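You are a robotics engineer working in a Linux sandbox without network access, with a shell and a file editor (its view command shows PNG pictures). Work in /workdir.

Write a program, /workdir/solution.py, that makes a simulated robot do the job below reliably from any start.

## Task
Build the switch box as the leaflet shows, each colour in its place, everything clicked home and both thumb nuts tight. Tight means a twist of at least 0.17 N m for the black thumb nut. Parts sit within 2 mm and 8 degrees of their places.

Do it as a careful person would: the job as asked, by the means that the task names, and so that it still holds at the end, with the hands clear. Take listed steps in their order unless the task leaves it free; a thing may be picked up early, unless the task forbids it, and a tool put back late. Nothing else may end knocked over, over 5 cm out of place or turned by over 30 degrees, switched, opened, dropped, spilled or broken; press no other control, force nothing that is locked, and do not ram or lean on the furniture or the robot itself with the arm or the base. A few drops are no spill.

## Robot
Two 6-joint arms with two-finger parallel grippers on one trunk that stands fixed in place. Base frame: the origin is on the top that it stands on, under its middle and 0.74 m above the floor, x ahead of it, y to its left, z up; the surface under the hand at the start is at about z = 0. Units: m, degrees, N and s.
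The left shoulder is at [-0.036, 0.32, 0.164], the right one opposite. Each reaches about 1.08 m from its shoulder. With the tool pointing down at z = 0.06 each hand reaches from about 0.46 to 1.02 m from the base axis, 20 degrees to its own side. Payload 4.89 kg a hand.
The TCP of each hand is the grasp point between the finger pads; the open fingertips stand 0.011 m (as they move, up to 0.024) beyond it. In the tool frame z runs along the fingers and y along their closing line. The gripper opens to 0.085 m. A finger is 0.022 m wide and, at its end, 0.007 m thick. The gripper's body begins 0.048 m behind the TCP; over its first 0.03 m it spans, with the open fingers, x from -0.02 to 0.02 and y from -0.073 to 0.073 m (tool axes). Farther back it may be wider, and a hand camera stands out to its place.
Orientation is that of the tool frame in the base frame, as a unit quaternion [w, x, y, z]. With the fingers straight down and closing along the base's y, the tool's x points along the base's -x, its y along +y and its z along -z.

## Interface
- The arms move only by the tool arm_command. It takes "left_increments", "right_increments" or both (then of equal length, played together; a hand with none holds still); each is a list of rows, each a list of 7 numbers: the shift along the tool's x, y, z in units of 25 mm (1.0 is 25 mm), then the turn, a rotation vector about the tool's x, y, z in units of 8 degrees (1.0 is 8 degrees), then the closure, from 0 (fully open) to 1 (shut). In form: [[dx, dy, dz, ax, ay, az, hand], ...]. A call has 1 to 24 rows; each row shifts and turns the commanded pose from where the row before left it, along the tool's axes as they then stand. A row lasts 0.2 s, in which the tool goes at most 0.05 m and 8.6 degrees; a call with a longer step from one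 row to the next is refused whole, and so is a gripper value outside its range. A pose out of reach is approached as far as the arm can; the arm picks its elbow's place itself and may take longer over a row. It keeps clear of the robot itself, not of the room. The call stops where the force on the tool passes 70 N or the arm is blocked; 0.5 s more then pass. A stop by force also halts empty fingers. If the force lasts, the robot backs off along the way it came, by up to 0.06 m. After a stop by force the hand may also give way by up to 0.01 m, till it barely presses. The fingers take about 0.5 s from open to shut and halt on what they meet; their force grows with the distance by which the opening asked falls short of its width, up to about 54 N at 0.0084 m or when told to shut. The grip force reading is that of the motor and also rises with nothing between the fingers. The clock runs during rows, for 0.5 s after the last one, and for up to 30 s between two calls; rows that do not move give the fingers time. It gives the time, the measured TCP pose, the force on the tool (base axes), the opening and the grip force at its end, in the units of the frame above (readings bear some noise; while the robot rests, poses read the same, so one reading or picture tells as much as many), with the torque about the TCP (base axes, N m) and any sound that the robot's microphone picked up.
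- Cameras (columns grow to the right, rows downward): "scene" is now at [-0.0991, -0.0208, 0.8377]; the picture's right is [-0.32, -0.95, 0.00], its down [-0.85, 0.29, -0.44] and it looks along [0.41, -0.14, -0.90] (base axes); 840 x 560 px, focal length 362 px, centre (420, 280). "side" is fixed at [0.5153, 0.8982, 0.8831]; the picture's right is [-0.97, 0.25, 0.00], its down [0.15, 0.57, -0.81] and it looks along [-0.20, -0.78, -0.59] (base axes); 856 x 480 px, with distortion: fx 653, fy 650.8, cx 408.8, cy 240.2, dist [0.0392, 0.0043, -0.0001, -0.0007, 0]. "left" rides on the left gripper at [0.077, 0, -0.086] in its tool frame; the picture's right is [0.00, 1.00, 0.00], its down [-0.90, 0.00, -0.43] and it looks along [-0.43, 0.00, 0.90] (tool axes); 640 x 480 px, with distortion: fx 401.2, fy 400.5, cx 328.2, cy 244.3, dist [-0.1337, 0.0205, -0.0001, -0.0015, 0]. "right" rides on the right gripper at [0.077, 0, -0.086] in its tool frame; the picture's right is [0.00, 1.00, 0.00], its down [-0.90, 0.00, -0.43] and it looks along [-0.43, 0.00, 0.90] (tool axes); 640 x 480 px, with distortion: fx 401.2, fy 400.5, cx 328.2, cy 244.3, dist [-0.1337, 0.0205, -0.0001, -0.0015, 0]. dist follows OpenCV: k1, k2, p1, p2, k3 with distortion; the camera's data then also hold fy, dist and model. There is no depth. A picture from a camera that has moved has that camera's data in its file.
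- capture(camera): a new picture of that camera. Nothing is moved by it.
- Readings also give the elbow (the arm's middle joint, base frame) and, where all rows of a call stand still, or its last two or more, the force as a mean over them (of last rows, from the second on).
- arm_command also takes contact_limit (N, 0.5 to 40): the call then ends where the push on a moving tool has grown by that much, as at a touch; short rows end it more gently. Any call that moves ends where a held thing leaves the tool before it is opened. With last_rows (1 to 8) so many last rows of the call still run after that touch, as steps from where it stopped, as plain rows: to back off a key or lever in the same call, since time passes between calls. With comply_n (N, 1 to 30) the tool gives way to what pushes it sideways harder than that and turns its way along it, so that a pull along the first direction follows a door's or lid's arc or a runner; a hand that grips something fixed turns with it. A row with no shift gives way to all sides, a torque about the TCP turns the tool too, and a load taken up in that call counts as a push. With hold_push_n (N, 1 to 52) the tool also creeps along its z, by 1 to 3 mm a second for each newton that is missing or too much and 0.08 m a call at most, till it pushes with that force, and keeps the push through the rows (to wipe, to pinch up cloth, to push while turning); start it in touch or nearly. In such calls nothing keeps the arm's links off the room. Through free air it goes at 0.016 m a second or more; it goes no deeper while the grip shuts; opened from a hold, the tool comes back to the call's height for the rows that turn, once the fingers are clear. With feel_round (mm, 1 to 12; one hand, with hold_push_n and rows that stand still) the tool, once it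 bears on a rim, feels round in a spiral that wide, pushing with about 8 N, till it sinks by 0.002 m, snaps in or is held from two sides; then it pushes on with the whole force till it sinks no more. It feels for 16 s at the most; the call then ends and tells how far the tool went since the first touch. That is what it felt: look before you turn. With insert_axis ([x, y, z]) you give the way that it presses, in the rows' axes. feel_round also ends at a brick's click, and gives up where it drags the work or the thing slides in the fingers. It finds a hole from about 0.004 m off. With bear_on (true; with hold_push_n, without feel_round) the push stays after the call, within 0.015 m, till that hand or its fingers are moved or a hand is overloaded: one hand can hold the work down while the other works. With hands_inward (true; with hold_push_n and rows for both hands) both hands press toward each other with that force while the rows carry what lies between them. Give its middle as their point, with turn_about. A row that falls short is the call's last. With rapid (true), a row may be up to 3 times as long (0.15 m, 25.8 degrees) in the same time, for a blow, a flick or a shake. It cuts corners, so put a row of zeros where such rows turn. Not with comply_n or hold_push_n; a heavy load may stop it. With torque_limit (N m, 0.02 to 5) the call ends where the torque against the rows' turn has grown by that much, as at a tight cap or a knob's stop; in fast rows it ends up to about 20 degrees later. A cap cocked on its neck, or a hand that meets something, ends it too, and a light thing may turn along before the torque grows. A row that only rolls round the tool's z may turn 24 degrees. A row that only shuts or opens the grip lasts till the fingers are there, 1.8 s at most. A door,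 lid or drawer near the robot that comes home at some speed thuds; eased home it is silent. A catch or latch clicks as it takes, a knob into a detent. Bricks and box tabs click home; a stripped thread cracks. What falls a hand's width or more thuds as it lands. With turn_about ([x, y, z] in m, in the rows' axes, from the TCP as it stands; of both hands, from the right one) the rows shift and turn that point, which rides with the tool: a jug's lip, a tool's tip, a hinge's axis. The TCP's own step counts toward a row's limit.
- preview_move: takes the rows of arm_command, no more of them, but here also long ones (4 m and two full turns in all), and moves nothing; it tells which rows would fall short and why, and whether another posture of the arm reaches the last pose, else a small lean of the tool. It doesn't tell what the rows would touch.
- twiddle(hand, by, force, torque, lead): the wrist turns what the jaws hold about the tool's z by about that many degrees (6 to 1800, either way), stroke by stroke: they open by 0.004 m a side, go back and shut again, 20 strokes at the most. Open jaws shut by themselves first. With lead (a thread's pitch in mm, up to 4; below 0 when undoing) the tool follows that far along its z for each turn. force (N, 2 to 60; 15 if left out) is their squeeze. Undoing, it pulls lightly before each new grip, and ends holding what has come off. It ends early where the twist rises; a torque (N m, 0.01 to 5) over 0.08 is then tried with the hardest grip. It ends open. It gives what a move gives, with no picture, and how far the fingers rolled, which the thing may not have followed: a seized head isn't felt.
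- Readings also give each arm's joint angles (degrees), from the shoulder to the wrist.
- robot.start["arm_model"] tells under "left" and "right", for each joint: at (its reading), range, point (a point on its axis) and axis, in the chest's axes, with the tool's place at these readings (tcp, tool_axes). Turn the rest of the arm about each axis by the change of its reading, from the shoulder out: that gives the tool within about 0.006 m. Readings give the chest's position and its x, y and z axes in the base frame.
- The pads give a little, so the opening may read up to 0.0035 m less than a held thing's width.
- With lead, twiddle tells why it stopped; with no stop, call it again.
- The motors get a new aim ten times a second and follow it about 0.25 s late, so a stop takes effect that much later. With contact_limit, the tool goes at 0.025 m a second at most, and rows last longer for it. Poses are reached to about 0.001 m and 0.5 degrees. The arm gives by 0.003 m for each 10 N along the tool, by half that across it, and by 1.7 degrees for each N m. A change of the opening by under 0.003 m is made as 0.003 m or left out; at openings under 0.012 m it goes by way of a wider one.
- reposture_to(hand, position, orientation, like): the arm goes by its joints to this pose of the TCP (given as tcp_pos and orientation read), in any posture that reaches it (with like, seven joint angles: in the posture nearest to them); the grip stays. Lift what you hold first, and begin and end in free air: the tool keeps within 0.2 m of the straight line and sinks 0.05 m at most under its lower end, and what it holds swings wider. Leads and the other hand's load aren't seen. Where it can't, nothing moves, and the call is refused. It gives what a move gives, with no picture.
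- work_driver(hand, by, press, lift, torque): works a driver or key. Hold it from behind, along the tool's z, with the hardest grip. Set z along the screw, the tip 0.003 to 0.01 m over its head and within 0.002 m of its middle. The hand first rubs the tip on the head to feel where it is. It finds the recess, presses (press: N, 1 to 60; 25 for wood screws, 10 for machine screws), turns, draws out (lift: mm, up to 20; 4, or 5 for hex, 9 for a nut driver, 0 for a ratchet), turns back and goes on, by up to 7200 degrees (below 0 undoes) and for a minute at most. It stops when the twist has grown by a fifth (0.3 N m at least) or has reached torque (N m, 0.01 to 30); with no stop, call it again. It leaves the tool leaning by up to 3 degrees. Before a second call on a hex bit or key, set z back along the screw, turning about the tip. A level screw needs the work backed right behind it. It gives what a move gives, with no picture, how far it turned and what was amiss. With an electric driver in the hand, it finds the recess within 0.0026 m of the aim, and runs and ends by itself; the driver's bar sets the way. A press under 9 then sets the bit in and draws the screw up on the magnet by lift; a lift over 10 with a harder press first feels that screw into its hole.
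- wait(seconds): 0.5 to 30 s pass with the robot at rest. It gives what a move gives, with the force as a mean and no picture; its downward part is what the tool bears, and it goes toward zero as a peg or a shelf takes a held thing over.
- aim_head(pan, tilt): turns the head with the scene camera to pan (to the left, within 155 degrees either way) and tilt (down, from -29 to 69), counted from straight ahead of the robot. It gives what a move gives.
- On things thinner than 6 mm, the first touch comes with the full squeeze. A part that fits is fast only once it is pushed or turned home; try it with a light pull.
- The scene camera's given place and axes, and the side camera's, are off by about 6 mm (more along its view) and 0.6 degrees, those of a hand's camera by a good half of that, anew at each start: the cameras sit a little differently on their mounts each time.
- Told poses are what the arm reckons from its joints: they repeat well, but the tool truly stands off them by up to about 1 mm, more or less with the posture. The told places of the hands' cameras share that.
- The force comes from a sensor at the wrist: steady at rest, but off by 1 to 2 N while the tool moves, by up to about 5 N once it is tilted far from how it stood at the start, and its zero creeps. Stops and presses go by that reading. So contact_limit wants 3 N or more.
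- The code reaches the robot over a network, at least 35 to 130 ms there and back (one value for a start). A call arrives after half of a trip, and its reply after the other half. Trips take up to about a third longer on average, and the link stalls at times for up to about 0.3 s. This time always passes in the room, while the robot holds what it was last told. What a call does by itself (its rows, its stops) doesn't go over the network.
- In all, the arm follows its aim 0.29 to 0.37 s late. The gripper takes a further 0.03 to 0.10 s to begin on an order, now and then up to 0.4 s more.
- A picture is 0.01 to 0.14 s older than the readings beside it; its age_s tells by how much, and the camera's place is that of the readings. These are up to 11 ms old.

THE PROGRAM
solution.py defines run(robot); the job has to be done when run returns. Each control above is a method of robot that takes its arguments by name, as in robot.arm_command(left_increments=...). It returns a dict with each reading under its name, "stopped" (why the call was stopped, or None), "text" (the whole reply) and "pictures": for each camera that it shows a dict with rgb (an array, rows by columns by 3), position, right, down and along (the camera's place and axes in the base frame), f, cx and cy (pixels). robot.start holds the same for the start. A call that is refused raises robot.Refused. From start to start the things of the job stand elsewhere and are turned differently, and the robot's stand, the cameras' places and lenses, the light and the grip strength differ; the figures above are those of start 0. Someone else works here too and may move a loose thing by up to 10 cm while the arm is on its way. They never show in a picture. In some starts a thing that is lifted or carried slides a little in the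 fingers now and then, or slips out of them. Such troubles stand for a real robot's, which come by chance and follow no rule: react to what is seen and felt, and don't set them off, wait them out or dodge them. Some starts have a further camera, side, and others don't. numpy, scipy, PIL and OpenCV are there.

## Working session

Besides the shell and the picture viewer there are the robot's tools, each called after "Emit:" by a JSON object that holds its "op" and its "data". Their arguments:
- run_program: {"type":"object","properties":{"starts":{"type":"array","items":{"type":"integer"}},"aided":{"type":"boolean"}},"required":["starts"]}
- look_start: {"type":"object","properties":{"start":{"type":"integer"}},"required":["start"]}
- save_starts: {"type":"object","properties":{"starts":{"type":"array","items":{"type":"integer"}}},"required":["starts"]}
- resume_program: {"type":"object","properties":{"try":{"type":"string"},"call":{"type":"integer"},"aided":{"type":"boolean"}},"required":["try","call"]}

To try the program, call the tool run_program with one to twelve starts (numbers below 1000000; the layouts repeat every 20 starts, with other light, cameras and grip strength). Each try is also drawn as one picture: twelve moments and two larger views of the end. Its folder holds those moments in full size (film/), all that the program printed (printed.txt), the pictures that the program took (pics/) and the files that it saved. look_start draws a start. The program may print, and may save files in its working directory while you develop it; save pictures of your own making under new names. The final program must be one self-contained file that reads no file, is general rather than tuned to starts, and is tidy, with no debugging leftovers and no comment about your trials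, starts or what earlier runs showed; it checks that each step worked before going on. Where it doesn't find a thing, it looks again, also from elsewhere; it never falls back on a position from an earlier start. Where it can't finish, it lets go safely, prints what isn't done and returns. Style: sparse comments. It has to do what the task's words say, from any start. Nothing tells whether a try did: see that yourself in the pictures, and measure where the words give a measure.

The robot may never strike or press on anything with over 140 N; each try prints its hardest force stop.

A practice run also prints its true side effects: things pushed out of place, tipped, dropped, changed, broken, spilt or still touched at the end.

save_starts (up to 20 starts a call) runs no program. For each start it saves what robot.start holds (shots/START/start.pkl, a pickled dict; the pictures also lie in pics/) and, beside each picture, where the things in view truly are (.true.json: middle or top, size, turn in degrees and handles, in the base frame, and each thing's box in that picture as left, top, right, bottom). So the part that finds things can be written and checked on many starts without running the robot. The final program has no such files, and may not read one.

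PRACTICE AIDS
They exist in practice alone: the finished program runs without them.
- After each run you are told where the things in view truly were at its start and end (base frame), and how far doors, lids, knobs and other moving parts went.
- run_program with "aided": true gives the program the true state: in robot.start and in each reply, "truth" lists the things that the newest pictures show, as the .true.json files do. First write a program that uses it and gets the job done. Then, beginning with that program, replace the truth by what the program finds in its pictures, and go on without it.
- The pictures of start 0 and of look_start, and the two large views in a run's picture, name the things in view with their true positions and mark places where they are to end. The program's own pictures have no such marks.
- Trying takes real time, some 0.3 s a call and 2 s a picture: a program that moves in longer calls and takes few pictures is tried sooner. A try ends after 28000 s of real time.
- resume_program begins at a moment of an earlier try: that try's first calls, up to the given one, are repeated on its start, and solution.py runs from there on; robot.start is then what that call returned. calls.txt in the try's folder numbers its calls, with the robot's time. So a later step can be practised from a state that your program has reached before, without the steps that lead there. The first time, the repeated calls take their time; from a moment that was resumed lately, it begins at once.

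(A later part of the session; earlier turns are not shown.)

```bash
cd /workdir; cat src/i_job.py
```

```text
# ---------------------------------------------------------------- the job

PECKS = [(0, 0), (0, 0), (0.45, 0), (-0.45, 0), (0, 0.45), (0, -0.45), (0.45, 0.45), (-0.45, -0.45), (0.45, -0.45), (-0.45, 0.45),
         (0.95, 0), (-0.95, 0), (0, 0.95), (0, -0.95)]
HELD = (2.5, 0.5, 2.5, 3, 6, 2)


class Assembler(Planner):
    """The steps of the leaflet."""

    def holder(self, thing):
        return next((hand for hand in self.hands if hand.load is thing), None)

    def gauge(self, hand, views, parents=None, slack=0.4, spread=HELD):
        """Measure how the load sits in the hand; the parents give the tool's pose for each view."""
        thing = hand.load
        parents = parents or [hand.pose] * len(views)
        sights = [(view, thing.shape, parent, view.screens + self.clutter()) for view, parent in zip(views, parents)]
        results = [fit(sights, thing.grip, np.multiply(spread, k), wide, np.array(slack)) for k, wide in ((0.4, 0), (1, 14), (2, 30))]
        merit, grip = max(((share * resemblance(sights, T) * bias, T) for (T, share), bias in zip(results, (1, 0.97, 0.85))), key=lambda f: f[0])
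        if merit > 0.15:
            thing.grip = squared(thing, grip, Y)
        return merit

    def sight(self, hand, thing, then=()):
        """Find a thing again in a close picture, which is returned; else search for it."""
        view = self.look(hand, thing.centre + thing.shape.radius * RING, 0.2 + 0.8 * thing.shape.radius, opening=0.085, then=then)
        if not (view and (self.locate(thing, [view], 0.03) or self.locate(thing, [view], 0.13))):
            return self.search(thing)
        if thing.kind == 'meter' and reads_upright([view], thing.T) < 0:
            thing.T = thing.T @ frame(turn(Z, 180))
        return view

    def pick_up(self, thing):
        """Look closely, look again from just above, and lift the thing."""
        if thing.T is None:
            self.search(thing)
        view = None
        for _ in range(12):
            pick = self.any_pick(thing)
            way = (pick.hand, thing.T @ inv(pick.grip)) if pick else next(self.drags(thing), None)
            if way is None:
                raise Trouble('no way to grip it')
            hand, T = way[:2]
            if view is None or view.hand is not hand:
                view = self.sight(hand, thing, [backed(T, 0.045), T])
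                continue
            if pick is None:
                self.drag(thing, *way)
            else:
                self.travel(hand, backed(T, 0.045), pick.opening, [T], 1)
                if self.confirm(thing, view, hand.picture()) and (pick := self.adjusted(thing, pick)):
                    return self.grasp(thing, pick)
            view = None
        raise Trouble('it could not be sighted')

    def drag(self, thing, hand, T, shift):
        self.travel(hand, backed(T, 0.045), 0.0, [T, moved(T, shift)], 1)
        hand.settle(moved(T, 0.008 * Z), step=0.005, contact_limit=5)
        hand.line(moved(T, -0.004 * Z), 0.001, contact_limit=3)
        hand.rise(-0.0015)
        hand.line(moved(hand.aim, shift), 0.004)
        hand.rise(0.005)
        hand.line(backed(hand.aim, 0.04))
        thing.T = moved(thing.T, shift)

    def confirm(self, thing, first, last):
        """Check that a thing has stayed where it was, and fit it to both pictures."""
        clutter = self.clutter(thing, self.tray)
        merit, T = refine([last], thing.shape, thing.T, FIXED if thing is self.cover else LEVEL, clutter)
        if merit < 0.2 or norm(apply(T, thing.shape.middle) - thing.centre) > 0.004:
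            return False
        steady = refine([first, last], thing.shape, thing.T, (1.5, 1.5, 1, 1, 1, 3), clutter, 0.5)
        loose = refine([first, last], thing.shape, thing.T, LOOSE, clutter, 0.5)
        lowest = apply(thing.T, thing.shape.points)[:, 2].min()
        thing.T = loose[1] if loose[0] > 1.1 * steady[0] else steady[1]
        thing.seen = [first, last]
        if thing.kind == 'meter' and reads_upright([first, last], thing.T) < 0:
            thing.T = thing.T @ frame(turn(Z, 180))
            return False
        return abs(apply(thing.T, thing.shape.points)[:, 2].min() - lowest) < 0.006

    def adjusted(self, thing, pick):
        """The same pick after a small change of the thing's pose, drawn back as far as the floor asks."""
        if thing.round:
            thing.T = squared(thing, thing.T, (pick.hand.pose @ pick.grip)[:3, 1])
        solid = self.obstacles(thing) + TABLE
        for back in (0, 0.0003, 0.0006, 0.001, 0.0015):
            T = backed(thing.T @ inv(pick.grip), back)
            if (gripper(pick.width) + gripper(pick.opening)).room(T, solid)[0] > 0.0001:
                return pick._replace(grip=inv(T) @ thing.T)
        return None

    def grasp(self, thing, pick):
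        hand, T = pick.hand, thing.T @ inv(pick.grip)
        hand.settle(backed(T, 0.03))
        hand.line(backed(T, 0.006), 0.005, contact_limit=5)
        hand.settle(T, step=0.002, contact_limit=4)
        if norm(hand.pose[:3, 3] - T[:3, 3]) < 0.003 and abs(hand.grip(0) - pick.width + 0.001) < 0.003:
            hand.take(thing, thing.T)
            thing.grip = squared(thing, thing.grip, Y)
            hand.rise(0.012, 0.004)
            hand.rise(0.04)
            return hand
        hand.grip(pick.opening)
        hand.line(backed(hand.aim, 0.05))
        raise Trouble('the grip missed')

    def hand_over(self, giver, thing):
        """Pass the thing to the other hand in the grip that it is set in with; tells whether that can be done."""
        taker, width = giver.other, FITS[thing.kind].width * MM
        found = self.meeting(giver, thing, thing.grip, giver.width, 0.0)
        if not found:
            return False
        T, final = found
        self.travel(giver, T)
        self.travel(taker, backed(T @ thing.grip @ inv(final), 0.05), width + 0.012, rest=1, together=True)
        self.gauge(giver, [giver.picture(), taker.picture()], slack=[0.5, 2.5])
        seen = giver.pose @ thing.grip
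        T = seen @ inv(final)
        if thing.round:
            T = squared(thing, seen, (taker.pose @ final)[:3, 1]) @ inv(final)
        back = np.clip(0.001 - room_between(thing, thing.grip[None], giver.width, inv(T) @ seen)[0], 0, 1)
        if back > 0.0025 or angle(T[:3, :3], taker.pose[:3, :3]) > 25:
            return False
        T = backed(T, back)
        taker.settle(backed(T, 0.02))
        taker.settle(T, step=0.003, contact_limit=4)
        if norm(taker.pose[:3, 3] - T[:3, 3]) > 0.0025 or abs(taker.grip(0) - width + 0.001) > 0.003:
            taker.grip(width + 0.012)
            taker.line(backed(taker.aim, 0.05))
            raise Trouble('the other hand missed it')
        taker.take(thing, seen)
        thing.grip = squared(thing, thing.grip, Y)
        giver.grip(giver.width + 0.012)
        taker.line(backed(taker.aim, 0.06), 0.02)
        return True

    def put_down(self, hand):
        thing = hand.load
        places = list(itertools.islice(self.resting_places(hand, thing), 8))
        if not places:
            raise Trouble('no room to put it down')
        T = next((T for T in places if self.handy_at(thing, T @ thing.grip)), places[0])
        self.travel(hand, moved(T, 0.045 * Z), then=[T])
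        hand.line(moved(T, 0.01 * Z))
        hand.line(moved(T, -0.001 * Z), 0.002, contact_limit=3)
        self.let_go(hand, 0.012, 0.05)

    def let_go(self, hand, wider, back):
        hand.leave()
        hand.grip(min(hand.width + wider, 0.085))
        hand.line(backed(hand.aim, back))

    def fetch(self, thing):
        """Get the thing into a hand that can set it in; returns that hand."""
        for _ in range(6):
            hand = self.holder(thing) or self.pick_up(thing)
            self.gauge(hand, [hand.picture()])
            if self.suits(hand, thing):
                return hand
            if not self.hand_over(hand, thing):
                self.put_down(hand)
        raise Trouble('no grip for setting it in')

    def seat_or_trouble(self, hand, thing):
        T = self.seat_pose(hand, thing, thing.grip) if self.suits(hand, thing) else None
        if T is None:
            raise Trouble('it sits badly in the hand')
        return T

    def sight_in(self, hand, thing, T):
        """Measure the held thing against the box with both cameras; returns the tool pose that brings it home."""
        own = hand.picture()
        points = np.r_[apply(hand.pose @ thing.grip, thing.shape.boxes.corners().reshape(-1, 3)), self.home(thing)[:3, 3] + 0.01 * RING]
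        ways = unit(unit(self.random.normal(size=(1500, 3)) * [1, 1, 0]) + self.random.uniform(0.4, 1.3, (1500, 1)) * Z)
        costs = 2 * abs(slant(ways, unit(own.eye - points.mean(0))) - 85)
        side = self.look(hand.other, points, 0.19 + 0.6 * thing.shape.radius, ways, costs, 0.085, beside=[hand.aim, T, moved(T, 0.06 * Z)])
        views = [hand.picture(), side] if side else [own]
        bases = [self.register(view) for view in views]
        if bases[0][1] < 0.4:
            self.track(views[0])
            raise Trouble('the box is not clear to see')
        views, bases = zip(*[(view, base) for view, (base, share) in zip(views, bases) if share > 0.4])
        self.set_base(bases[0])
        self.gauge(hand, views, [base @ inv(bases[0]) @ hand.pose for base in bases], 0.2)
        return self.seat_or_trouble(hand, thing)

    def left_to_go(self, hand, T):
        return (hand.pose[2, 3] - T[2, 3]) / MM

    def enter(self, hand, thing, T):
        """Lower the thing into its opening, trying close by if it stands on the rim; tells whether it went in."""
        way = FITS[thing.kind]
        hand.settle(moved(T, (way.entry + 7) * MM * Z), step=0.01, contact_limit=5)
        hand.settle(moved(T, (way.entry + 4) * MM * Z), contact_limit=5)
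        for dx, dy in PECKS:
            hand.settle(moved(T, self.chassis.T[:3, :3] @ (dx, dy, way.entry + 1.5) * MM))
            hand.rise(-5.5 * MM, 0.001, contact_limit=3.5)
            if self.left_to_go(hand, T) < way.entry - 1.2:
                return True
            hand.settle(moved(hand.pose, 3 * MM * Z))
        return False

    def bear_down(self, hand, most, lowest):
        """Push in small steps until something snaps, the force is that high or the tool is that low."""
        snaps, zero = self.snaps, hand.force[2] if abs(hand.force[2]) < 4 else 0.0
        for _ in range(16):
            force, way = hand.force[2] - zero, hand.pose[2, 3] - lowest
            if self.snaps > snaps or force > most or way < 0.0002:
                break
            hand.rise(-min(0.004, way + 0.0002) if force < 5 or way < 0.0002 else -min(0.004, (most + 2 - force) / 3000), 0.0015)
        hand.line(moved(hand.aim, max(hand.pose[2, 3] - hand.aim[2, 3], 0) * Z))
        return self.snaps > snaps

    def press(self, hand, thing, T):
        """Press a thing that stands in its opening home with the fingertips; returns how far above home it stays."""
        opening, top = {'fuse': (0, 12.2), 'relay': (0, 24.7), 'meter': (21, 2), 'rocker': (16.4, 2), 'lamp': (0, 11.5)}[thing.kind]
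        home = self.home(thing)
        above = (thing.T[2, 3] - home[2, 3]) + 0.003
        T = frame(axes(T[:3, 1], -Z), (home[0, 3], home[1, 3], home[2, 3] + top * MM + tip(opening * MM)))
        hand.rise(T[2, 3] + above + (thing.shape.points[:, 2].max() - top * MM) * 0 - hand.pose[2, 3])
        hand.grip(opening * MM)
        hand.settle(moved(T, above * Z))
        snapped = self.bear_down(hand, 52, T[2, 3] - 0.002)
        return snapped, self.left_to_go(hand, T)

    def set_in(self, thing):
        hand, way = self.fetch(thing), FITS[thing.kind]
        high = moved(T := self.seat_or_trouble(hand, thing), (STUD * MM + 0.012 - apply(self.home(thing), thing.shape.points)[:, 2].min()) * Z)
        self.travel(hand, high, then=[T], rest=1)
        self.track(view := hand.picture())
        self.gauge(hand, [view])
        T = self.seat_or_trouble(hand, thing)
        if angle(T[:3, :3], hand.pose[:3, :3]) > 10 or norm((T - high)[:2, 3]) > 0.003:
            self.travel(hand, moved(T, (high - T)[2, 3] * Z), then=[T])
        for _ in range(2):
            hover = max(way.entry * MM, -thing.shape.points[:, 2].min()) + 0.009 + 0.012 * (thing is self.cover)
            hand.line(moved(T, hover * Z), 0.005, 1, contact_limit=6)
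            T = self.sight_in(hand, thing, T)
            if self.enter(hand, thing, T):
                break
        else:
            hand.rise(0.05)
            raise Trouble('it does not go in')
        if thing.kind in ('cover', 'nut'):
            hand.rise((way.stop - 1 - self.left_to_go(hand, T)) * MM, 0.002, contact_limit=8)
            done = self.left_to_go(hand, T) < 1.5 + 1.2 * way.stop
        else:
            done = self.bear_down(hand, 32, T[2, 3] + (way.stop or -1.5) * MM)
        hand.leave()
        hand.grip(hand.width + (0.0045 if thing.kind == 'fuse' else 0.008))
        if thing.kind == 'nut':
            self.screw_down(hand, thing)
        elif not done and thing is not self.cover:
            snapped, left = self.press(hand, thing, T)
            done = snapped or left < 0.7
        hand.settle(moved(hand.pose, 0.055 * Z), rest=1)
        if not done:
            raise Trouble('it is not home')
        thing.placed, thing.T = True, self.home(thing)

    def screw_down(self, hand, nut):
        pass

    def build(self):
        for hand in self.hands:
            x, y, z = hand.aim[:3, 3]
            hand.rise(max(0.33 - z, 0))
            hand.line(moved(hand.aim, min(0.52 - x, 0) * X))
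        self.take_stock()
        self.assemble()

    def assemble(self):
        for thing in [*self.parts[:5], self.cover, *self.parts[5:]]:
            for attempt in range(6):
                try:
                    self.set_in(thing)
                    break
                except Trouble as trouble:
                    print(f'{thing.name}: {trouble}')


def run(robot):
    Assembler(robot).build()
```

```bash
cd /workdir; cat src/a_core.py src/b_kin.py
```

```text
import collections
import functools
import itertools

import cv2
import numpy as np
from scipy import fft, ndimage
from scipy.spatial import ConvexHull
from scipy.spatial.transform import Rotation

X, Y, Z = np.eye(3)
MM = 0.001
DOWN = np.diag([-1.0, 1.0, -1.0])


class Trouble(Exception):
    """A step did not work; it may be tried again."""


# ---------------------------------------------------------------- geometry

def unit(v):
    v = np.asarray(v, float)
    return v / np.maximum(np.linalg.norm(v, axis=-1, keepdims=True), 1e-12)


def norm(v):
    return np.linalg.norm(v, axis=-1)


def cross(a, b):
    a, b = np.asarray(a, float), np.asarray(b, float)
    return a[..., [1, 2, 0]] * b[..., [2, 0, 1]] - a[..., [2, 0, 1]] * b[..., [1, 2, 0]]


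def dot(a, b):
    return (a * b).sum(-1)


def expm(v):
    return cv2.Rodrigues(np.asarray(v, float))[0]


def logm(R):
    return Rotation.from_matrix(R).as_rotvec()


def turn(axis, deg):
    return expm(unit(axis) * np.radians(deg))


def angle(Ra, Rb):
    return np.degrees(np.arccos(np.clip(((Ra * Rb).sum((-1, -2)) - 1) / 2, -1, 1)))


def frame(R=np.eye(3), p=(0, 0, 0)):
    T = np.zeros((*max(np.shape(R)[:-2], np.shape(p)[:-1]), 4, 4))
    T[..., :3, :3], T[..., :3, 3], T[..., 3, 3] = R, p, 1
    return T


def inv(T):
    return np.linalg.inv(T)


def apply(T, points):
    return np.asarray(points, float) @ T[:3, :3].T + T[:3, 3]


def moved(T, shift):
    return frame(T[..., :3, :3], T[..., :3, 3] + shift)


def backed(T, by):
    return moved(T, -by * T[..., :3, 2])


def axes(y, z):
    z = unit(z)
    x = unit(cross(y, z))
    return np.stack([x, cross(z, x), z + 0 * x], -1)


def slant(a, b):
    return np.degrees(np.arccos(np.clip(dot(a, b), -1, 1)))


def heading(T):
    return np.degrees(np.arctan2(T[1, 0], T[0, 0]))


def flat(x, y, yaw, z=0.0):
    return frame(turn(Z, yaw), (x, y, z))


class Boxes:
    """Oriented boxes: centres, axes (as columns) and half sizes."""

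    def __init__(self, c=(), R=(), h=()):
        self.c = np.reshape(c, (-1, 3))
        self.R = np.reshape(R, (-1, 3, 3))
        self.h = np.reshape(h, (-1, 3))

    @staticmethod
    def spans(rows):
        """From rows of x0, x1, y0, y1, z0, z1 in millimetres."""
        r = np.reshape(rows, (-1, 3, 2)) * MM
        return Boxes(r.mean(2), np.tile(np.eye(3), (len(r), 1, 1)), abs(r[..., 1] - r[..., 0]) / 2)

    def __add__(self, other):
        return Boxes(np.r_[self.c, other.c], np.r_[self.R, other.R], np.r_[self.h, other.h])

    def __getitem__(self, which):
        return Boxes(self.c[which], self.R[which], self.h[which])

    def __len__(self):
        return len(self.c)

    def at(self, T):
        """Copies at one or more poses, pose by pose."""
        T = np.reshape(T, (-1, 4, 4))
        c = np.einsum('tij,bj->tbi', T[:, :3, :3], self.c) + T[:, None, :3, 3]
        return Boxes(c, T[:, None, :3, :3] @ self.R, np.tile(self.h, (len(T), 1)))

    def grown(self, by):
        return Boxes(self.c, self.R, self.h + by)

    def widened(self, by):
        return self.grown(by * (abs(self.R[:, 2]) < 0.9))

    def reach(self):
        return np.einsum('bij,bj->bi', abs(self.R), self.h)

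    def corners(self):
        signs = np.array(list(itertools.product((-1, 1), repeat=3)))
        return self.c[:, None] + np.einsum('bij,bkj->bki', self.R, signs * self.h[:, None])

    def distance(self, points):
        """From each point to the nearest box."""
        if not len(self):
            return np.ones(np.shape(points)[:-1])
        local = np.einsum('...bi,bij->...bj', np.asarray(points)[..., None, :] - self.c, self.R)
        over = abs(local) - self.h
        return (norm(np.maximum(over, 0)) + np.minimum(over.max(-1), 0)).min(-1)

    def hide(self, eye, points):
        """Which of the points lie behind a box, seen from the eye."""
        rays = np.reshape(points, (-1, 3)) - eye
        out = np.zeros(len(rays), bool)
        if len(rays):
            way, away = unit(rays.mean(0)), self.c - eye
            cone = np.arccos(np.clip((unit(rays) @ way).min(), -1, 1)) + np.arcsin(np.minimum(norm(self.h) / norm(away), 1))
            for k in np.flatnonzero((unit(away) @ way > np.cos(np.minimum(cone, 3))) | (norm(self.h) > norm(away))):
                slope = self.R[k].T @ rays.T + 1e-12
                middle, half = (away[k] @ self.R[k])[:, None] / slope, self.h[k][:, None] / abs(slope)
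                enter = (middle - half).max(0)
                out |= (enter < (middle + half).min(0)) & (enter < 1) & (enter > 0)
        return out.reshape(np.shape(points)[:-1])

    def gaps(self, other, cap=0.03):
        """For each box a lower bound of its distance to the others; below zero where they overlap."""
        out = np.full(len(self), cap)
        if not len(other) or not len(self):
            return out
        reach = self.reach() + cap
        other = other[((other.c + other.reach() > (self.c - reach).min(0)) & (other.c - other.reach() < (self.c + reach).max(0))).all(1)]
        near = abs(self.c[:, None] - other.c) < reach[:, None] + other.reach()
        i, j = np.nonzero(near.all(-1))
        A, B = self.R[i].transpose(0, 2, 1), other.R[j].transpose(0, 2, 1)
        mixed = cross(A[:, :, None], B[:, None]).reshape(-1, 9, 3)
        ways = np.concatenate([A, B, unit(mixed)], 1)
        gap = (abs(ways @ (self.c[i] - other.c[j])[..., None]) - abs(ways @ self.R[i]) @ self.h[i][..., None]
               - abs(ways @ other.R[j]) @ other.h[j][..., None])[..., 0]
        gap[:, 6:][norm(mixed) < 1e-3] = -1
        np.minimum.at(out, i, gap.max(1))
        return out

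    def room(self, poses, others, cap=0.03):
        """The smallest gap to the others at each of the poses."""
        return self.at(poses).gaps(others, cap).reshape(-1, len(self)).min(1)


# ---------------------------------------------------------------- arm and hand models

class Linkage:
    """Closed-form kinematics of one arm, in the posture family that it starts in."""

    def __init__(self, model, chest):
        joints = [0, 1, 3, 4, 5, 6]
        point = np.array(model['point'])[joints] + chest
        across = np.array(model['axis'])[1]
        self.limits = np.array(model['range'])[joints]
        self.base = point[0]
        self.side = np.sign(self.base[1])
        self.upper, self.fore = norm(cross(point[2:4] - point[1:3], across))
        self.offset = dot(point[4] - point[0], across)
        self.link = abs(dot(point[5] - point[4], np.array(model['axis'])[5]))
        self.tool = norm(np.array(model['tcp']) + chest - point[4] - self.link * self.side * np.array(model['axis'])[5])

    def chain(self, q):
        """Tool pose, the joints' places and the axis across the arm's plane."""
        a = np.radians(q)
        u = np.stack([np.cos(a[..., 0]), -self.side * np.sin(a[..., 0]), 0 * a[..., 0]], -1)
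        n = cross(Z, u)

        def way(lean):
            return np.sin(lean)[..., None] * u + np.cos(lean)[..., None] * Z

        elbow = self.base + self.upper * way(a[..., 1])
        wrist = elbow + self.fore * way(a[..., 1] + a[..., 2])
        e = way(a[..., 1] + a[..., 2] - a[..., 3] + np.pi / 2)
        centre = wrist + self.offset * n + self.link * e
        z = np.sin(a[..., 4:5]) * cross(n, e) - self.side * np.cos(a[..., 4:5]) * n
        x = -np.cos(a[..., 5:]) * e + self.side * np.sin(a[..., 5:]) * cross(z, e)
        return frame(np.stack([x, cross(z, x), z], -1), centre + self.tool * z), elbow, wrist, centre, n

    def forward(self, q):
        return self.chain(q)[0]

    def inverse(self, T, spare=2.0):
        """Joint angles for one or more poses; NaN where out of reach."""
        x, z = T[..., :3, 0], T[..., :3, 2]
        centre = T[..., :3, 3] - self.tool * z - self.base
        with np.errstate(invalid='ignore'):
            yaw = np.arctan2(centre[..., 1], centre[..., 0]) - np.arcsin(self.offset / norm(centre[..., :2]))
            u = np.stack([np.cos(yaw), np.sin(yaw), 0 * yaw], -1)
            n = cross(Z, u)
            e = unit(cross(z, n))
            wrist = centre - self.link * e
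            out, up = dot(wrist, u), wrist[..., 2]
            bend = np.arccos((out ** 2 + up ** 2 - self.upper ** 2 - self.fore ** 2) / (2 * self.upper * self.fore))
            lean = np.arctan2(out, up) - np.arctan2(self.fore * np.sin(bend), self.upper + self.fore * np.cos(bend))
            pitch = (lean + bend + np.pi / 2 - np.arctan2(dot(e, u), e[..., 2]) + 1.3) % (2 * np.pi) - 1.3
            roll = np.arctan2(self.side * dot(x, cross(z, e)), -dot(x, e))
            q = np.degrees(np.stack([-self.side * yaw, lean, bend, pitch, np.arccos(-self.side * dot(z, n)), roll], -1))
            good = ((q > self.limits[:, 0] + spare) & (q < self.limits[:, 1] - spare)).all(-1)
            good &= (q[..., 2] > 12) & (q[..., 2] < 157) & (abs(q[..., 4] - 90) < 72) & (dot(centre, u) > 0.04)
        return np.where(good[..., None], q, np.nan)

    def balls(self, q):
        """Spheres that cover the links; also their radii and the link of each."""
        T, elbow, wrist, centre, n = self.chain(q)
        side = n * np.sign(self.offset)
        base = self.base + 0 * n
        corner = wrist + abs(self.offset) * side
        links = [(base * [1, 1, 0] + 0.02 * Z, base * [1, 1, 0] + 0.03 * Z, 0.078, 1),
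                 (base * [1, 1, 0] + 0.07 * Z, base + 0.02 * Z, 0.064, 4),
                 (base + 0.04 * side, base + 0.15 * side, 0.068, 4),
                 (base + 0.138 * side, elbow + 0.138 * side, 0.056, 12),
                 (elbow, elbow + 0.15 * side, 0.066, 5),
                 (elbow + 0.007 * side, wrist + 0.007 * side, 0.047, 12),
                 (wrist - 0.01 * side, corner, 0.047, 5),
                 (corner, centre, 0.047, 4),
                 (centre - 0.015 * T[..., :3, 2], centre + 0.1 * T[..., :3, 2], 0.044, 5)]
        places = [a[..., None, :] + np.linspace(0, 1, k)[:, None] * (b - a)[..., None, :] for a, b, _, k in links]
        counts = [link[3] for link in links]
        return np.concatenate(places, -2), np.repeat([link[2] for link in links], counts), np.repeat(range(9), counts)


def tip(width):
    """How far the fingertips stand beyond the TCP."""
    return np.sqrt(0.05715 ** 2 - (width / 2 - 0.0057) ** 2) - 0.0326


def strut(a, b, wide, thick):
    a, b = np.array([0, *a]) * MM, np.array([0, *b]) * MM
    return Boxes((a + b) / 2, axes(cross(b - a, X), b - a), (wide * MM, thick * MM, norm(b - a) / 2))


@functools.lru_cache(256)
def gripper(width):
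    """The hand in the tool frame; the first four boxes are the fingertips."""
    h, t, s = width / 2 / MM, tip(width) / MM, width / 0.085
    out = Boxes.spans([[-11, 11, k * h, k * (h + 7), t - 38, t] for k in (-1, 1)]
                      + [[-8.5, 8.5, k * (h + 7), k * (h + 13.5), t - 44, t - 6] for k in (-1, 1)]
                      + [[-13.5, 13.5, k * (h + 1), k * (h + 26 + 5 * s), t - 60, t - 45] for k in (-1, 1)])
    for k in (-1, 1):
        out += strut((k * (h + 23 + 6 * s), t - 50), (k * (62 + 5 * s), -73 - 25 * s), 14, 7.5)
        out += strut((k * (h + 7), t - 52), (k * 13, -88), 19.5, 6)
    return out + Boxes.spans([[-20, 20, -30, 30, -62, -48], [-30, 30, -44, 44, -105, -62], [-38, 38, -38, 38, -150, -95],
                              [-56, -35, -18, 18, -127, -83], [36, 99, -19, 19, -122, -82]])


MOUNT = frame(turn(Y, -25.5) @ turn(Z, 90), (0.0769, 0, -0.0858))
TABLE = Boxes.spans([-100, 800, -1500, 1500, -100, 0])
BLANKET = TABLE.grown(0.025)
MAST = (Boxes.spans([[-50, 50, -30, 30, 0, 45], [-30, 30, -50, 50, 0, 45], [-40, 40, -40, 40, 0, 75],
                     [-135, 70, -33, 33, 68, 104], [-200, -50, -70, 70, 760, 900]])
        + Boxes((-0.085, 0, 0.45), turn(Y, -11.5), (0.028, 0.025, 0.37)))
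```

```bash
cd /workdir; cat src/f_hand.py
```

```text
# ---------------------------------------------------------------- moving

class Hand:
    """One arm: its commanded pose, its grip and its camera."""

    def __init__(self, cell, name):
        start = cell.robot.start
        self.cell, self.name = cell, name
        self.linkage = Linkage(start['arm_model'][name], np.array(start['chest position']))
        self.aim = self.pose
        self.opening = min(self.width, 0.085)
        self.load, self.span = None, 0.0
        self.mount, self.mat = MOUNT, None

    def read(self, what):
        return np.array(self.cell.last[f'{self.name}_{what}'], float)

    @property
    def pose(self):
        return frame(Rotation.from_quat(np.roll(self.read('orientation'), -1)).as_matrix(), self.read('tcp_pos'))

    @property
    def width(self):
        return float(self.read('grip_width'))

    @property
    def force(self):
        return self.read('wrist_force')

    @property
    def joints(self):
        return self.read('joint angles')[[0, 1, 3, 4, 5, 6]]

    @property
    def other(self):
        return next(hand for hand in self.cell.hands if hand is not self)

    def body(self):
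        own = gripper(self.width)
        return own + self.load.shape.boxes.at(self.load.grip) if self.load else own

    def take(self, thing, T):
        """Count the thing at T as held by this hand."""
        self.other.load = None if self.other.load is thing else self.other.load
        self.load, self.span, thing.grip = thing, self.width, inv(self.pose) @ T

    def leave(self):
        """Count the load as standing where it is now."""
        if self.load:
            self.load.T, self.load.grip, self.load = self.pose @ self.load.grip, None, None

    def follow(self, poses, **options):
        """Play one row for each pose; returns why it was stopped, if it was."""
        closure = float(np.clip(1 - self.opening / 0.085, 0, 1))
        for first in range(0, len(poses), 24):
            rows = []
            for T in poses[first:first + 24]:
                rows.append(increment(self.aim, T) + [closure])
                self.aim = T
            stopped = self.cell.call('arm_command', **{self.name + '_increments': rows}, **options)
            if stopped or 'hold_push_n' in options:
                self.aim = self.pose
            for hand in self.cell.hands:
                if hand.load and hand.width < 0.35 * hand.span:
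                    hand.leave()
                    raise Trouble('it slipped out of the fingers')
            if stopped:
                return stopped
        return None

    def line(self, T, step=0.04, rest=0, **options):
        return self.follow(between(self.aim, T, step) + [T] * rest, **options)

    def rise(self, by, step=0.04, **options):
        return self.line(moved(self.aim, by * Z), step, **options)

    def rest(self, rows=2, **options):
        return self.follow([self.aim] * rows, **options)

    def settle(self, T, **options):
        """Go to T, counting from where the hand is measured to be."""
        self.aim = self.pose
        return self.line(T, **options)

    def grip(self, opening):
        self.opening = opening
        self.rest(1)
        return self.width

    def screens(self, q, width):
        """The parts of the robot that may block this hand's camera."""
        out = gripper(width).grown(0.001).at(self.linkage.forward(q)) + self.other.body().at(self.other.pose) + MAST[3:]
        for hand, posture, links in ((self, q, 6), (self.other, self.other.joints, 9)):
            places, radii, link = hand.linkage.balls(posture)
            out += Boxes(places, np.tile(np.eye(3), (len(radii), 1, 1)), np.outer(radii, [0.85] * 3))[link < links]
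        return out

    def picture(self):
        self.cell.call('capture', camera=self.name)
        view = View(self.cell.last['pictures'][self.name], self.pose @ self.mount)
        view.hand, view.tool, view.width = self, self.pose, self.width
        own = gripper(self.width).grown(0.001).at(self.pose)
        view.screens = own + self.screens(self.joints, self.width)[len(own):]
        view.mat = view.mat if self.mat is None else self.mat
        return view

    def calibrate(self, views):
        """Find how the camera sits on its mount from the fingertips in its pictures."""
        sights = []
        for view in views:
            h, t = view.width / 2 / MM, tip(view.width) / MM
            knuckles = Boxes.spans([[-13, 8, k * (h + 0.6), k * (h + 20), t - 50, t - 36] for k in (-1, 1)])
            view.T = MOUNT
            sights.append((view, pads(view.width), np.eye(4), gripper(view.width)[4:].grown(-0.002) + knuckles))
        best = 0.0
        for shift in 0.0015 * np.r_[[0 * X], np.eye(3), -np.eye(3)]:
            T, share = fit(sights, frame(p=shift), (2.5, 2.5, 3.5, 0.35, 0.35, 0.35), 28, reaches=(3, 2.5, 2, 1.5, 1, 1, 1))
            if share > best:
                best, self.mount = share, inv(T) @ MOUNT
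            if best > 0.75:
                break
        self.mat = mat_colour(views)
        for view in views:
            view.T, view.mat = view.tool @ self.mount, self.mat
        return best


def increment(Ta, Tb):
    step = inv(Ta) @ Tb
    return [float(v) for v in (*step[:3, 3] / 0.025, *np.degrees(logm(step[:3, :3])) / 8)]


def between(Ta, Tb, step=0.04):
    spin = logm(Ta[:3, :3].T @ Tb[:3, :3])
    shift = Tb[:3, 3] - Ta[:3, 3]
    n = max(1, int(np.ceil(max(norm(shift) / step, np.degrees(norm(spin)) / 8) - 1e-6)))
    return [frame(Ta[:3, :3] @ expm(spin * k / n), Ta[:3, 3] + shift * k / n) for k in range(1, n + 1)]


def strung(corners, step):
    return np.concatenate([np.linspace(a, b, int(abs(b - a).max() / step) + 2) for a, b in zip(corners, corners[1:])])


def effort(q, start):
    return norm((q - start) * [1.5, 1.5, 1, 0.7, 0.7, 0.4])


PARKED = np.array([[swing, lean, bend, lean + bend, 90, 0] for swing in (-70, -105, -45, -20, 5, 30)
                   for lean, bend in ((-30, 108), (-12, 104), (-38, 96))], float)


class Cell:
    """Both arms and what stands round them."""

    def __init__(self, robot):
        self.robot, self.last = robot, robot.start
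        self.hands = [Hand(self, 'left'), Hand(self, 'right')]
        self.furniture = Boxes.spans([[400, 700, -900, 900, 0, 145], [480, 700, -400, 900, 0, 270], [660, 900, -1500, 1500, 0, 1500]])
        self.things = []
        self.random = np.random.default_rng(1)
        self.snaps = 0

    def call(self, name, **arguments):
        reply = getattr(self.robot, name)(**arguments)
        self.last = {**self.last, **reply}
        self.snaps += any(word in line for line in reply['text'].splitlines() if line.startswith('heard') for word in ('snap', 'click'))
        return reply.get('stopped')

    def clutter(self, *skip):
        """The boxes of all things that are not in a hand."""
        return sum((t.shape.boxes.at(t.T) for t in self.things if t.T is not None and t.grip is None and t not in skip), Boxes())

    def obstacles(self, *skip):
        return self.furniture + self.clutter(*skip)

    def arm_gap(self, hand, q, body, room):
        """Spare room of the links and of the hand against the robot's own parts, for each posture."""
        places, radii, link = hand.linkage.balls(q)
        T = hand.linkage.forward(q)
        tall = room[room.c[:, 2] + room.reach()[:, 2] > 0.04] + BLANKET + MAST
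        gap = (tall.distance(places[:, link > 2]) - radii[link > 2]).min(1) - 0.012
        gap = np.minimum(gap, body.room(T, MAST) - 0.008)
        for near, far in ((link < 4, link > 5), (link == 5, link == 8)):
            apart = norm(places[:, near, None] - places[:, None, far]) - radii[near, None] - radii[far]
            gap = np.minimum(gap, apart.min((1, 2)) - 0.008)
        local = (places[:, link < 6] - T[:, None, :3, 3]) @ T[:, :3, :3]
        return np.minimum(gap, (body.distance(local) - radii[link < 6]).min(1) - 0.01)

    def mutual_gap(self, hand, q, body, still, still_body, hands=True):
        """Spare room against the other arm in the posture still."""
        places, radii, _ = hand.linkage.balls(q)
        theirs = hand.other.linkage.balls(still)[0]
        their_boxes = still_body.at(hand.other.linkage.forward(still))
        T = hand.linkage.forward(q)
        local = (theirs - T[:, None, :3, 3]) @ T[:, :3, :3]
        gap = (norm(places[:, :, None] - theirs) - radii[:, None] - radii).min((1, 2)) - 0.025
        gap = np.minimum(gap, (their_boxes.distance(places) - radii).min(1) - 0.015)
        gap = np.minimum(gap, (body.distance(local) - radii).min(1) - 0.015)
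        return np.minimum(gap, body.room(T, their_boxes) - 0.012) if hands else gap

    def free(self, hand, q, body, room, still=None):
        """Spare room for travelling through these postures."""
        gap = np.minimum(body.room(hand.linkage.forward(q), room + BLANKET) - 0.012, self.arm_gap(hand, q, body, room))
        return gap if still is None else np.minimum(gap, self.mutual_gap(hand, q, body, still, hand.other.body()))

    def route(self, hand, goal, body, tries=60):
        """Postures that lead to the goal without coming nearer to anything than the ends are."""
        start, room, still = hand.joints, self.obstacles(), hand.other.joints
        ends = np.minimum(self.free(hand, np.array([start, goal]), body, room, still), 0) - 0.001

        def passable(corners):
            for step in (12, 2):
                q = strung(corners, step)
                fade = [np.clip(1.5 - abs(q - end).max(1) / 10, 0, 1) for end in (start, goal)]
                if (self.free(hand, q, body, room, still) < np.minimum(ends[0] * fade[0], ends[1] * fade[1])).any():
                    return False
            return True

        def raised(q, up, back=0.0):
            return hand.linkage.inverse(moved(backed(hand.linkage.forward(q), back), up * Z))

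        def options():
            yield from ([], [raised((start + goal) / 2, 0.05)], [raised(start, 0, 0.05), raised(goal, 0, 0.05)],
                        [raised((start + goal) / 2, 0.15)], [raised(start, 0.08, 0.04), raised(goal, 0.08, 0.04)])
            for k in range(tries):
                spots = np.array([(start + goal) / 2] if k % 2 else [start, goal])
                spots += self.random.normal(size=spots.shape) * [1, 1, 1, 1, 0.5, 1.5] * (10 + k / 3) - [0, 10, 0, 0, 0, 0]
                yield list(raised(spots, 0))

        return next(([*vias, goal] for vias in options() if np.isfinite(vias).all() and passable([start, *vias, goal])), None)

    def drive(self, hand, corners, rest=0):
        """Follow a path of postures with rows of the longest allowed length; tells whether the hand got there."""
        path = hand.linkage.forward(strung([hand.joints, *corners], 0.25))
        rows, last = [], hand.aim
        for before, now in zip(path, path[1:]):
            if norm(now[:3, 3] - last[:3, 3]) > 0.047 or angle(now[:3, :3], last[:3, :3]) > 8.3:
                rows.append(before)
                last = before
        hand.follow(rows + [path[-1]] * (1 + rest))
        if norm(hand.pose[:3, 3] - hand.aim[:3, 3]) > 0.002 or angle(hand.pose[:3, :3], hand.aim[:3, :3]) > 1:
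            hand.rest()
            hand.aim = hand.pose
        return norm(hand.pose[:3, 3] - path[-1, :3, 3]) < 0.005 and angle(hand.pose[:3, :3], path[-1, :3, :3]) < 2

    def step_aside(self, hand, postures, body, needs=(0.05, 0.01, -0.012)):
        """Move this arm out of the way of the other one's postures."""
        start = hand.joints
        spots = sorted(PARKED + [0, 0, 0, 0, 0, np.clip(start[5], -150, 150)], key=lambda q: effort(q, start))
        gaps = [self.mutual_gap(hand.other, postures, body, q, hand.body(), False).min() for q in spots]
        for need in needs:
            for q in [q for q, gap in zip(spots, gaps) if gap > need][:3]:
                if corners := self.route(hand, q, hand.body(), 20):
                    return self.drive(hand, corners)
        return False

    def travel(self, hand, T, opening=None, then=(), rest=0, together=False):
        """Go to T by a clear way; unless they work together, the other arm makes room, also for the poses that come then."""
        postures = hand.linkage.inverse(np.array([T, *then]))
        if not np.isfinite(postures).all():
            raise Trouble('out of reach')
        body, other = hand.body() if opening is None else hand.body() + gripper(opening), hand.other
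        if not together and self.mutual_gap(hand, postures, body, other.joints, other.body()).min() < 0.005:
            self.step_aside(other, postures, body)
        for attempt in range(3):
            if corners := self.route(hand, postures[0], body, 60 if attempt or together else 4):
                hand.opening = hand.opening if opening is None else opening
                if self.drive(hand, corners, rest):
                    return
            elif not together:
                self.step_aside(other, np.r_[strung([hand.joints, postures[0]], 8), postures], body, (0.05 + 0.07 * attempt, 0.01, -0.012))
        raise Trouble('no clear way')
```

```bash
cd /workdir; cat src/g_bench.py
```

```text
# ---------------------------------------------------------------- looking

SURVEY = {'left': [(0.42, 0.12), (0.47, 0.4), (0.22, 0.25), (0.15, 0.05), (0.33, -0.05), (0.14, -0.17), (0.3, -0.27)],
          'right': [(0.15, -0.62), (0.35, -0.6), (0.53, -0.42), (0.27, -0.45), (0.13, -0.27), (0.32, -0.22), (0.52, -0.17)]}
RING = np.array([turn(Z, a) @ X for a in range(0, 360, 30)] + [0 * X])


class Bench(Cell):
    """The things of the job and where they are."""

    def __init__(self, robot):
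        super().__init__(robot)
        self.chassis, self.cover, self.tray = Thing('chassis', CHASSIS), Thing('cover', COVER, seat=(0, 0, PLATE)), Thing('tray', TRAY)
        self.chassis.placed = True
        self.parts = make_parts()
        self.things = [self.chassis, self.cover, self.tray, *self.parts]
        self.mat = None

    @property
    def base(self):
        """What the next part goes onto."""
        return self.cover if self.cover.placed else self.chassis

    def set_base(self, T):
        box = T @ inv(self.base.seat)
        for thing in self.things:
            if thing.placed:
                thing.T = box @ thing.seat

    def home(self, thing):
        return self.chassis.T @ thing.seat

    def stands(self):
        return [t for t in (self.tray, self.chassis, self.cover) if t.T is not None and t.grip is None]

    def look(self, hand, points, distance, ways=None, costs=0.0, opening=None, then=(), beside=()):
        """A picture of the points from the handiest of many viewpoints, from above unless ways are given.

        Then are the poses that this hand takes next; beside those that the other one takes meanwhile.
        """
        if ways is None:
            ways = unit(Z + self.random.normal(size=(600, 3)) * self.random.uniform(0.02, 0.3, (600, 1)))
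            costs = 4 * slant(ways, Z)
        sight = hand.mount[:3, :3] @ unit([0, -0.2, 1])
        R = axes(self.random.normal(size=ways.shape), -ways) @ axes(Y, sight).T
        eyes = points.mean(0) + distance * ways
        T = frame(R, eyes - R @ hand.mount[:3, 3])
        q = hand.linkage.inverse(T)
        costs = costs + effort(q, hand.linkage.inverse(then[0]) if len(then) else hand.joints)
        order = np.argsort(costs)[:np.isfinite(costs).sum()]
        width = hand.width if opening is None else opening
        body, room, good = hand.body() + gripper(width), self.obstacles(), []
        for first in range(0, len(order), 60):
            some = order[first:first + 60]
            gap = self.free(hand, q[some], body, room)
            for pose in beside:
                gap = np.minimum(gap, self.mutual_gap(hand, q[some], body, hand.other.linkage.inverse(pose), hand.other.body()))
            good += list(some[gap > 0.003])
            if len(good) >= 25:
                break
        tall = room[room.c[:, 2] + room.reach()[:, 2] > points[:, 2].max() + 0.005]
        good = sorted(good[:25], key=lambda k: costs[k] + 300 * (hand.screens(q[k], width) + tall).hide(eyes[k], points).mean())
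        for k in good[:3]:
            try:
                self.travel(hand, T[k], opening, then, 1, together=len(beside) > 0)
                return hand.picture()
            except Trouble:
                if hand.other.load is None and beside:
                    raise
        return None

    def overlook(self, spot, distance=0.4):
        """A wide picture of a spot, by an empty hand if one gets there."""
        for hand in sorted(self.hands, key=lambda h: (h.load is not None, abs(norm(spot[:2] - h.linkage.base[:2]) - 0.5))):
            self.step_aside(hand.other, hand.joints[None], hand.body(), (0.15, 0.05))
            if view := self.look(hand, spot * [1, 1, 0] + 0.1 * RING, distance, opening=None if hand.load else 0.085):
                return view
        raise Trouble('no view')

    def survey(self):
        """Pictures of the whole bench."""
        views = []
        for hand in self.hands:
            clear = np.array([[10, 0, 100, 100, 90, 0], [60, 30, 70, 100, 90, 0]], float)
            if hand.other.joints[0] > -40:
                self.step_aside(hand.other, clear, hand.body(), (0.2, 0.1, 0.0))
            own = [self.look(hand, np.array([x, y, 0]) + 0.12 * RING, 0.42, opening=None if hand.load else opening)
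                   for (x, y), opening in zip(SURVEY[hand.name], itertools.cycle((0.085, 0.05, 0.085, 0.02)))]
            own = [view for view in own if view]
            if hand.mat is None:
                hand.calibrate(own[:5])
            for view in own:
                view.T, view.mat = view.tool @ hand.mount, hand.mat
            views += own
        return views

    def find_stands(self, views):
        installed = self.clutter(*[t for t in self.things if not t.placed or t is self.base or t is self.chassis])
        searches = [(self.chassis, 0.008, range(0, 180, 5), 0.7), (self.cover, DECK * MM, range(0, 180, 5), 0.7),
                    (self.tray, FOAM * MM, range(0, 180, 6), 0.3)]
        for thing, height, yaws, left in searches[self.cover.placed:]:
            if thing.grip is None:
                merit, T = find_large(thing.shape, views, height, yaws, high=(0.7, left), z=thing.placed * thing.seat[2, 3], clutter=installed)
                if merit > 0.3 and thing is self.base:
                    self.set_base(T)
                elif merit > 0.3:
                    thing.T = T

    def furnish(self, views):
        """Boxes for the wall, the leaflet and whatever else stands at the back; also where the mat is."""
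        self.mat = Chart(views, (0, -0.8), (0.8, 0.7), 0.005, 0.0)
        merit, sheet = find_large(LEAFLET, views, 0, range(-12, 13, 3), (0.35, -0.5), pattern=Shape([('grey', block(0, 60, -210, 210, 0, 1))]))
        if merit < 0.25:
            return
        points = self.mat.points
        clear = ndimage.binary_opening(self.mat.clear > 0.4, np.ones((3, 3)))
        wall = np.percentile((clear * points[..., 0]).max(0), 90) / MM
        known = (abs(apply(inv(sheet), points)[..., 1]) < 0.22) | (floor(self.stands(), points, 0.02) > 0)
        taken = ndimage.binary_opening(~clear & ~known, np.ones((9, 9))) & (points[..., 0] > 0.52)
        fronts = np.where(taken, points[..., 0], 1).min(0) / MM
        rows = [[fronts[k:k + 4].min() - 5, 1000, y - 5, y + 20, 0, 140] for k in range(0, len(fronts), 4) for y in [points[0, k, 1] / MM]]
        rows = [row for row in rows if row[0] < wall] + [[wall, 1000, -1500, 1500, 0, 1500], [400, 1000, 550, 1500, 0, 280],
                                                         [400, 1000, -1500, -800, 0, 280], [0, 400, 470, 1500, 0, 35]]
        slope = frame(turn(Y, np.degrees(np.arctan2(149, 257))))
        self.furniture = (Boxes.spans(rows) + Boxes.spans([-2, 120, -214, 214, 0, 300]).at(sheet @ slope)
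                          + Boxes.spans([145, 300, -214, 214, 0, 260]).at(sheet))

    def spot_parts(self, parts, views, low, high, pitch, least=0.0, aloft=False):
        """Search an area for these parts; each takes its best candidate that no better one has claimed."""
        stands = [t for t in self.stands() if aloft or t is self.tray]
        chart = Chart(views, low, high, pitch, lambda p: floor(stands, p, 0.004) + 0.01)
        cells = np.moveaxis((chart.points[..., :2] - self.mat.low) / self.mat.pitch, -1, 0)
        where = ndimage.map_coordinates(cv2.blur(self.mat.clear, (13, 13)), cells, order=0) > 0.3
        where |= floor(self.stands(), chart.points, 0.01) > 0
        where &= floor([t for t in self.stands() if t not in stands], chart.points, 0.002) == 0
        found, by_shape = [], {}
        for part in parts:
            if part.shape not in by_shape:
                count = 8 if part.kind in ('nut', 'relay', 'meter') else 5
                by_shape[part.shape] = candidates(part, views, chart, stands, where, count, least)
            found += [(merit, T, part) for merit, T in by_shape[part.shape]]
        taken, spotted = self.clutter(*parts, self.tray), {}
        for merit, T, part in sorted(found, key=lambda f: -f[0]):
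            boxes = part.shape.boxes.at(T)
            if part not in spotted and boxes.gaps(taken).min() > -0.0035:
                spotted[part] = merit, T
                taken += boxes
        return spotted

    def take_stock(self, thorough=False):
        """Look over the whole bench and find all that is still loose."""
        views = self.survey()
        self.find_stands(views)
        if self.chassis.T is None or self.cover.T is None:
            raise Trouble('the chassis or the cover is not in sight')
        if self.mat is None:
            self.furnish(views)
        loose = [part for part in self.parts if not part.placed and part.grip is None]
        spotted = self.spot_parts(loose, views, (0, -0.72), (0.68, 0.46), 0.002, 0.0 if thorough else 0.9, thorough)
        for part in loose:
            merit, T = spotted.get(part, (0, None))
            part.T = T if merit > 0.12 else None

    def locate(self, thing, views, reach, least=0.3):
        """Find a thing within reach of where it was; tells whether it is there."""
        low, high = thing.centre[:2] - reach, thing.centre[:2] + reach
        if thing is self.cover:
            merit, T = find_large(COVER, views, DECK * MM, range(0, 180, 5), low - 0.15, high + 0.15)
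        else:
            merit, T = self.spot_parts([thing], views, low, high, 0.001 if reach < 0.06 else 0.0015, aloft=True).get(thing, (0, None))
            again = refine(views, thing.shape, thing.T, LOOSE)
            merit, T = max((merit, T), (0.9 * again[0], again[1]), key=lambda f: f[0])
        if merit > least:
            thing.T = T
        return merit > least

    def search(self, thing):
        """Look for a thing that is not where it was, first from above that place and then everywhere."""
        if thing.T is not None:
            view = self.overlook(thing.centre)
            if self.tray.T is not None and norm(thing.centre - self.tray.centre) < 0.15:
                merit, T = find_large(TRAY, [view], FOAM * MM, range(0, 180, 6), self.tray.centre[:2] - 0.25, self.tray.centre[:2] + 0.25)
                self.tray.T = T if merit > 0.5 else self.tray.T
            if self.locate(thing, [view], 0.16):
                return
        self.take_stock(thorough=True)
        if thing.T is None:
            raise Trouble('it is not in sight')

    def register(self, view, spread=(2, 2, 1.5, 0.3, 0.3, 1)):
        """The pose of the base as this picture has it, and the share of its edges met."""
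        screens = view.screens + self.clutter(self.chassis, self.base, *[p for p in self.parts[:5] if self.cover.placed])
        screens = sum((hand.body().at(hand.pose)[len(gripper(0)):] for hand in self.hands), screens)
        wide = int(2 + spread[0] / norm(view.eye - self.base.centre))
        return fit([(view, self.base.shape, np.eye(4), screens)], self.base.T, spread, wide)

    def track(self, view):
        """Keep up with the box, which slides a little under each push and may have been moved."""
        T, share = self.register(view, (6, 6, 1, 0.3, 0.3, 3))
        if share < 0.45:
            views = [view, self.overlook(self.base.centre)]
            self.find_stands(views)
            raise Trouble('the box is not where it was')
        self.set_base(T)
```

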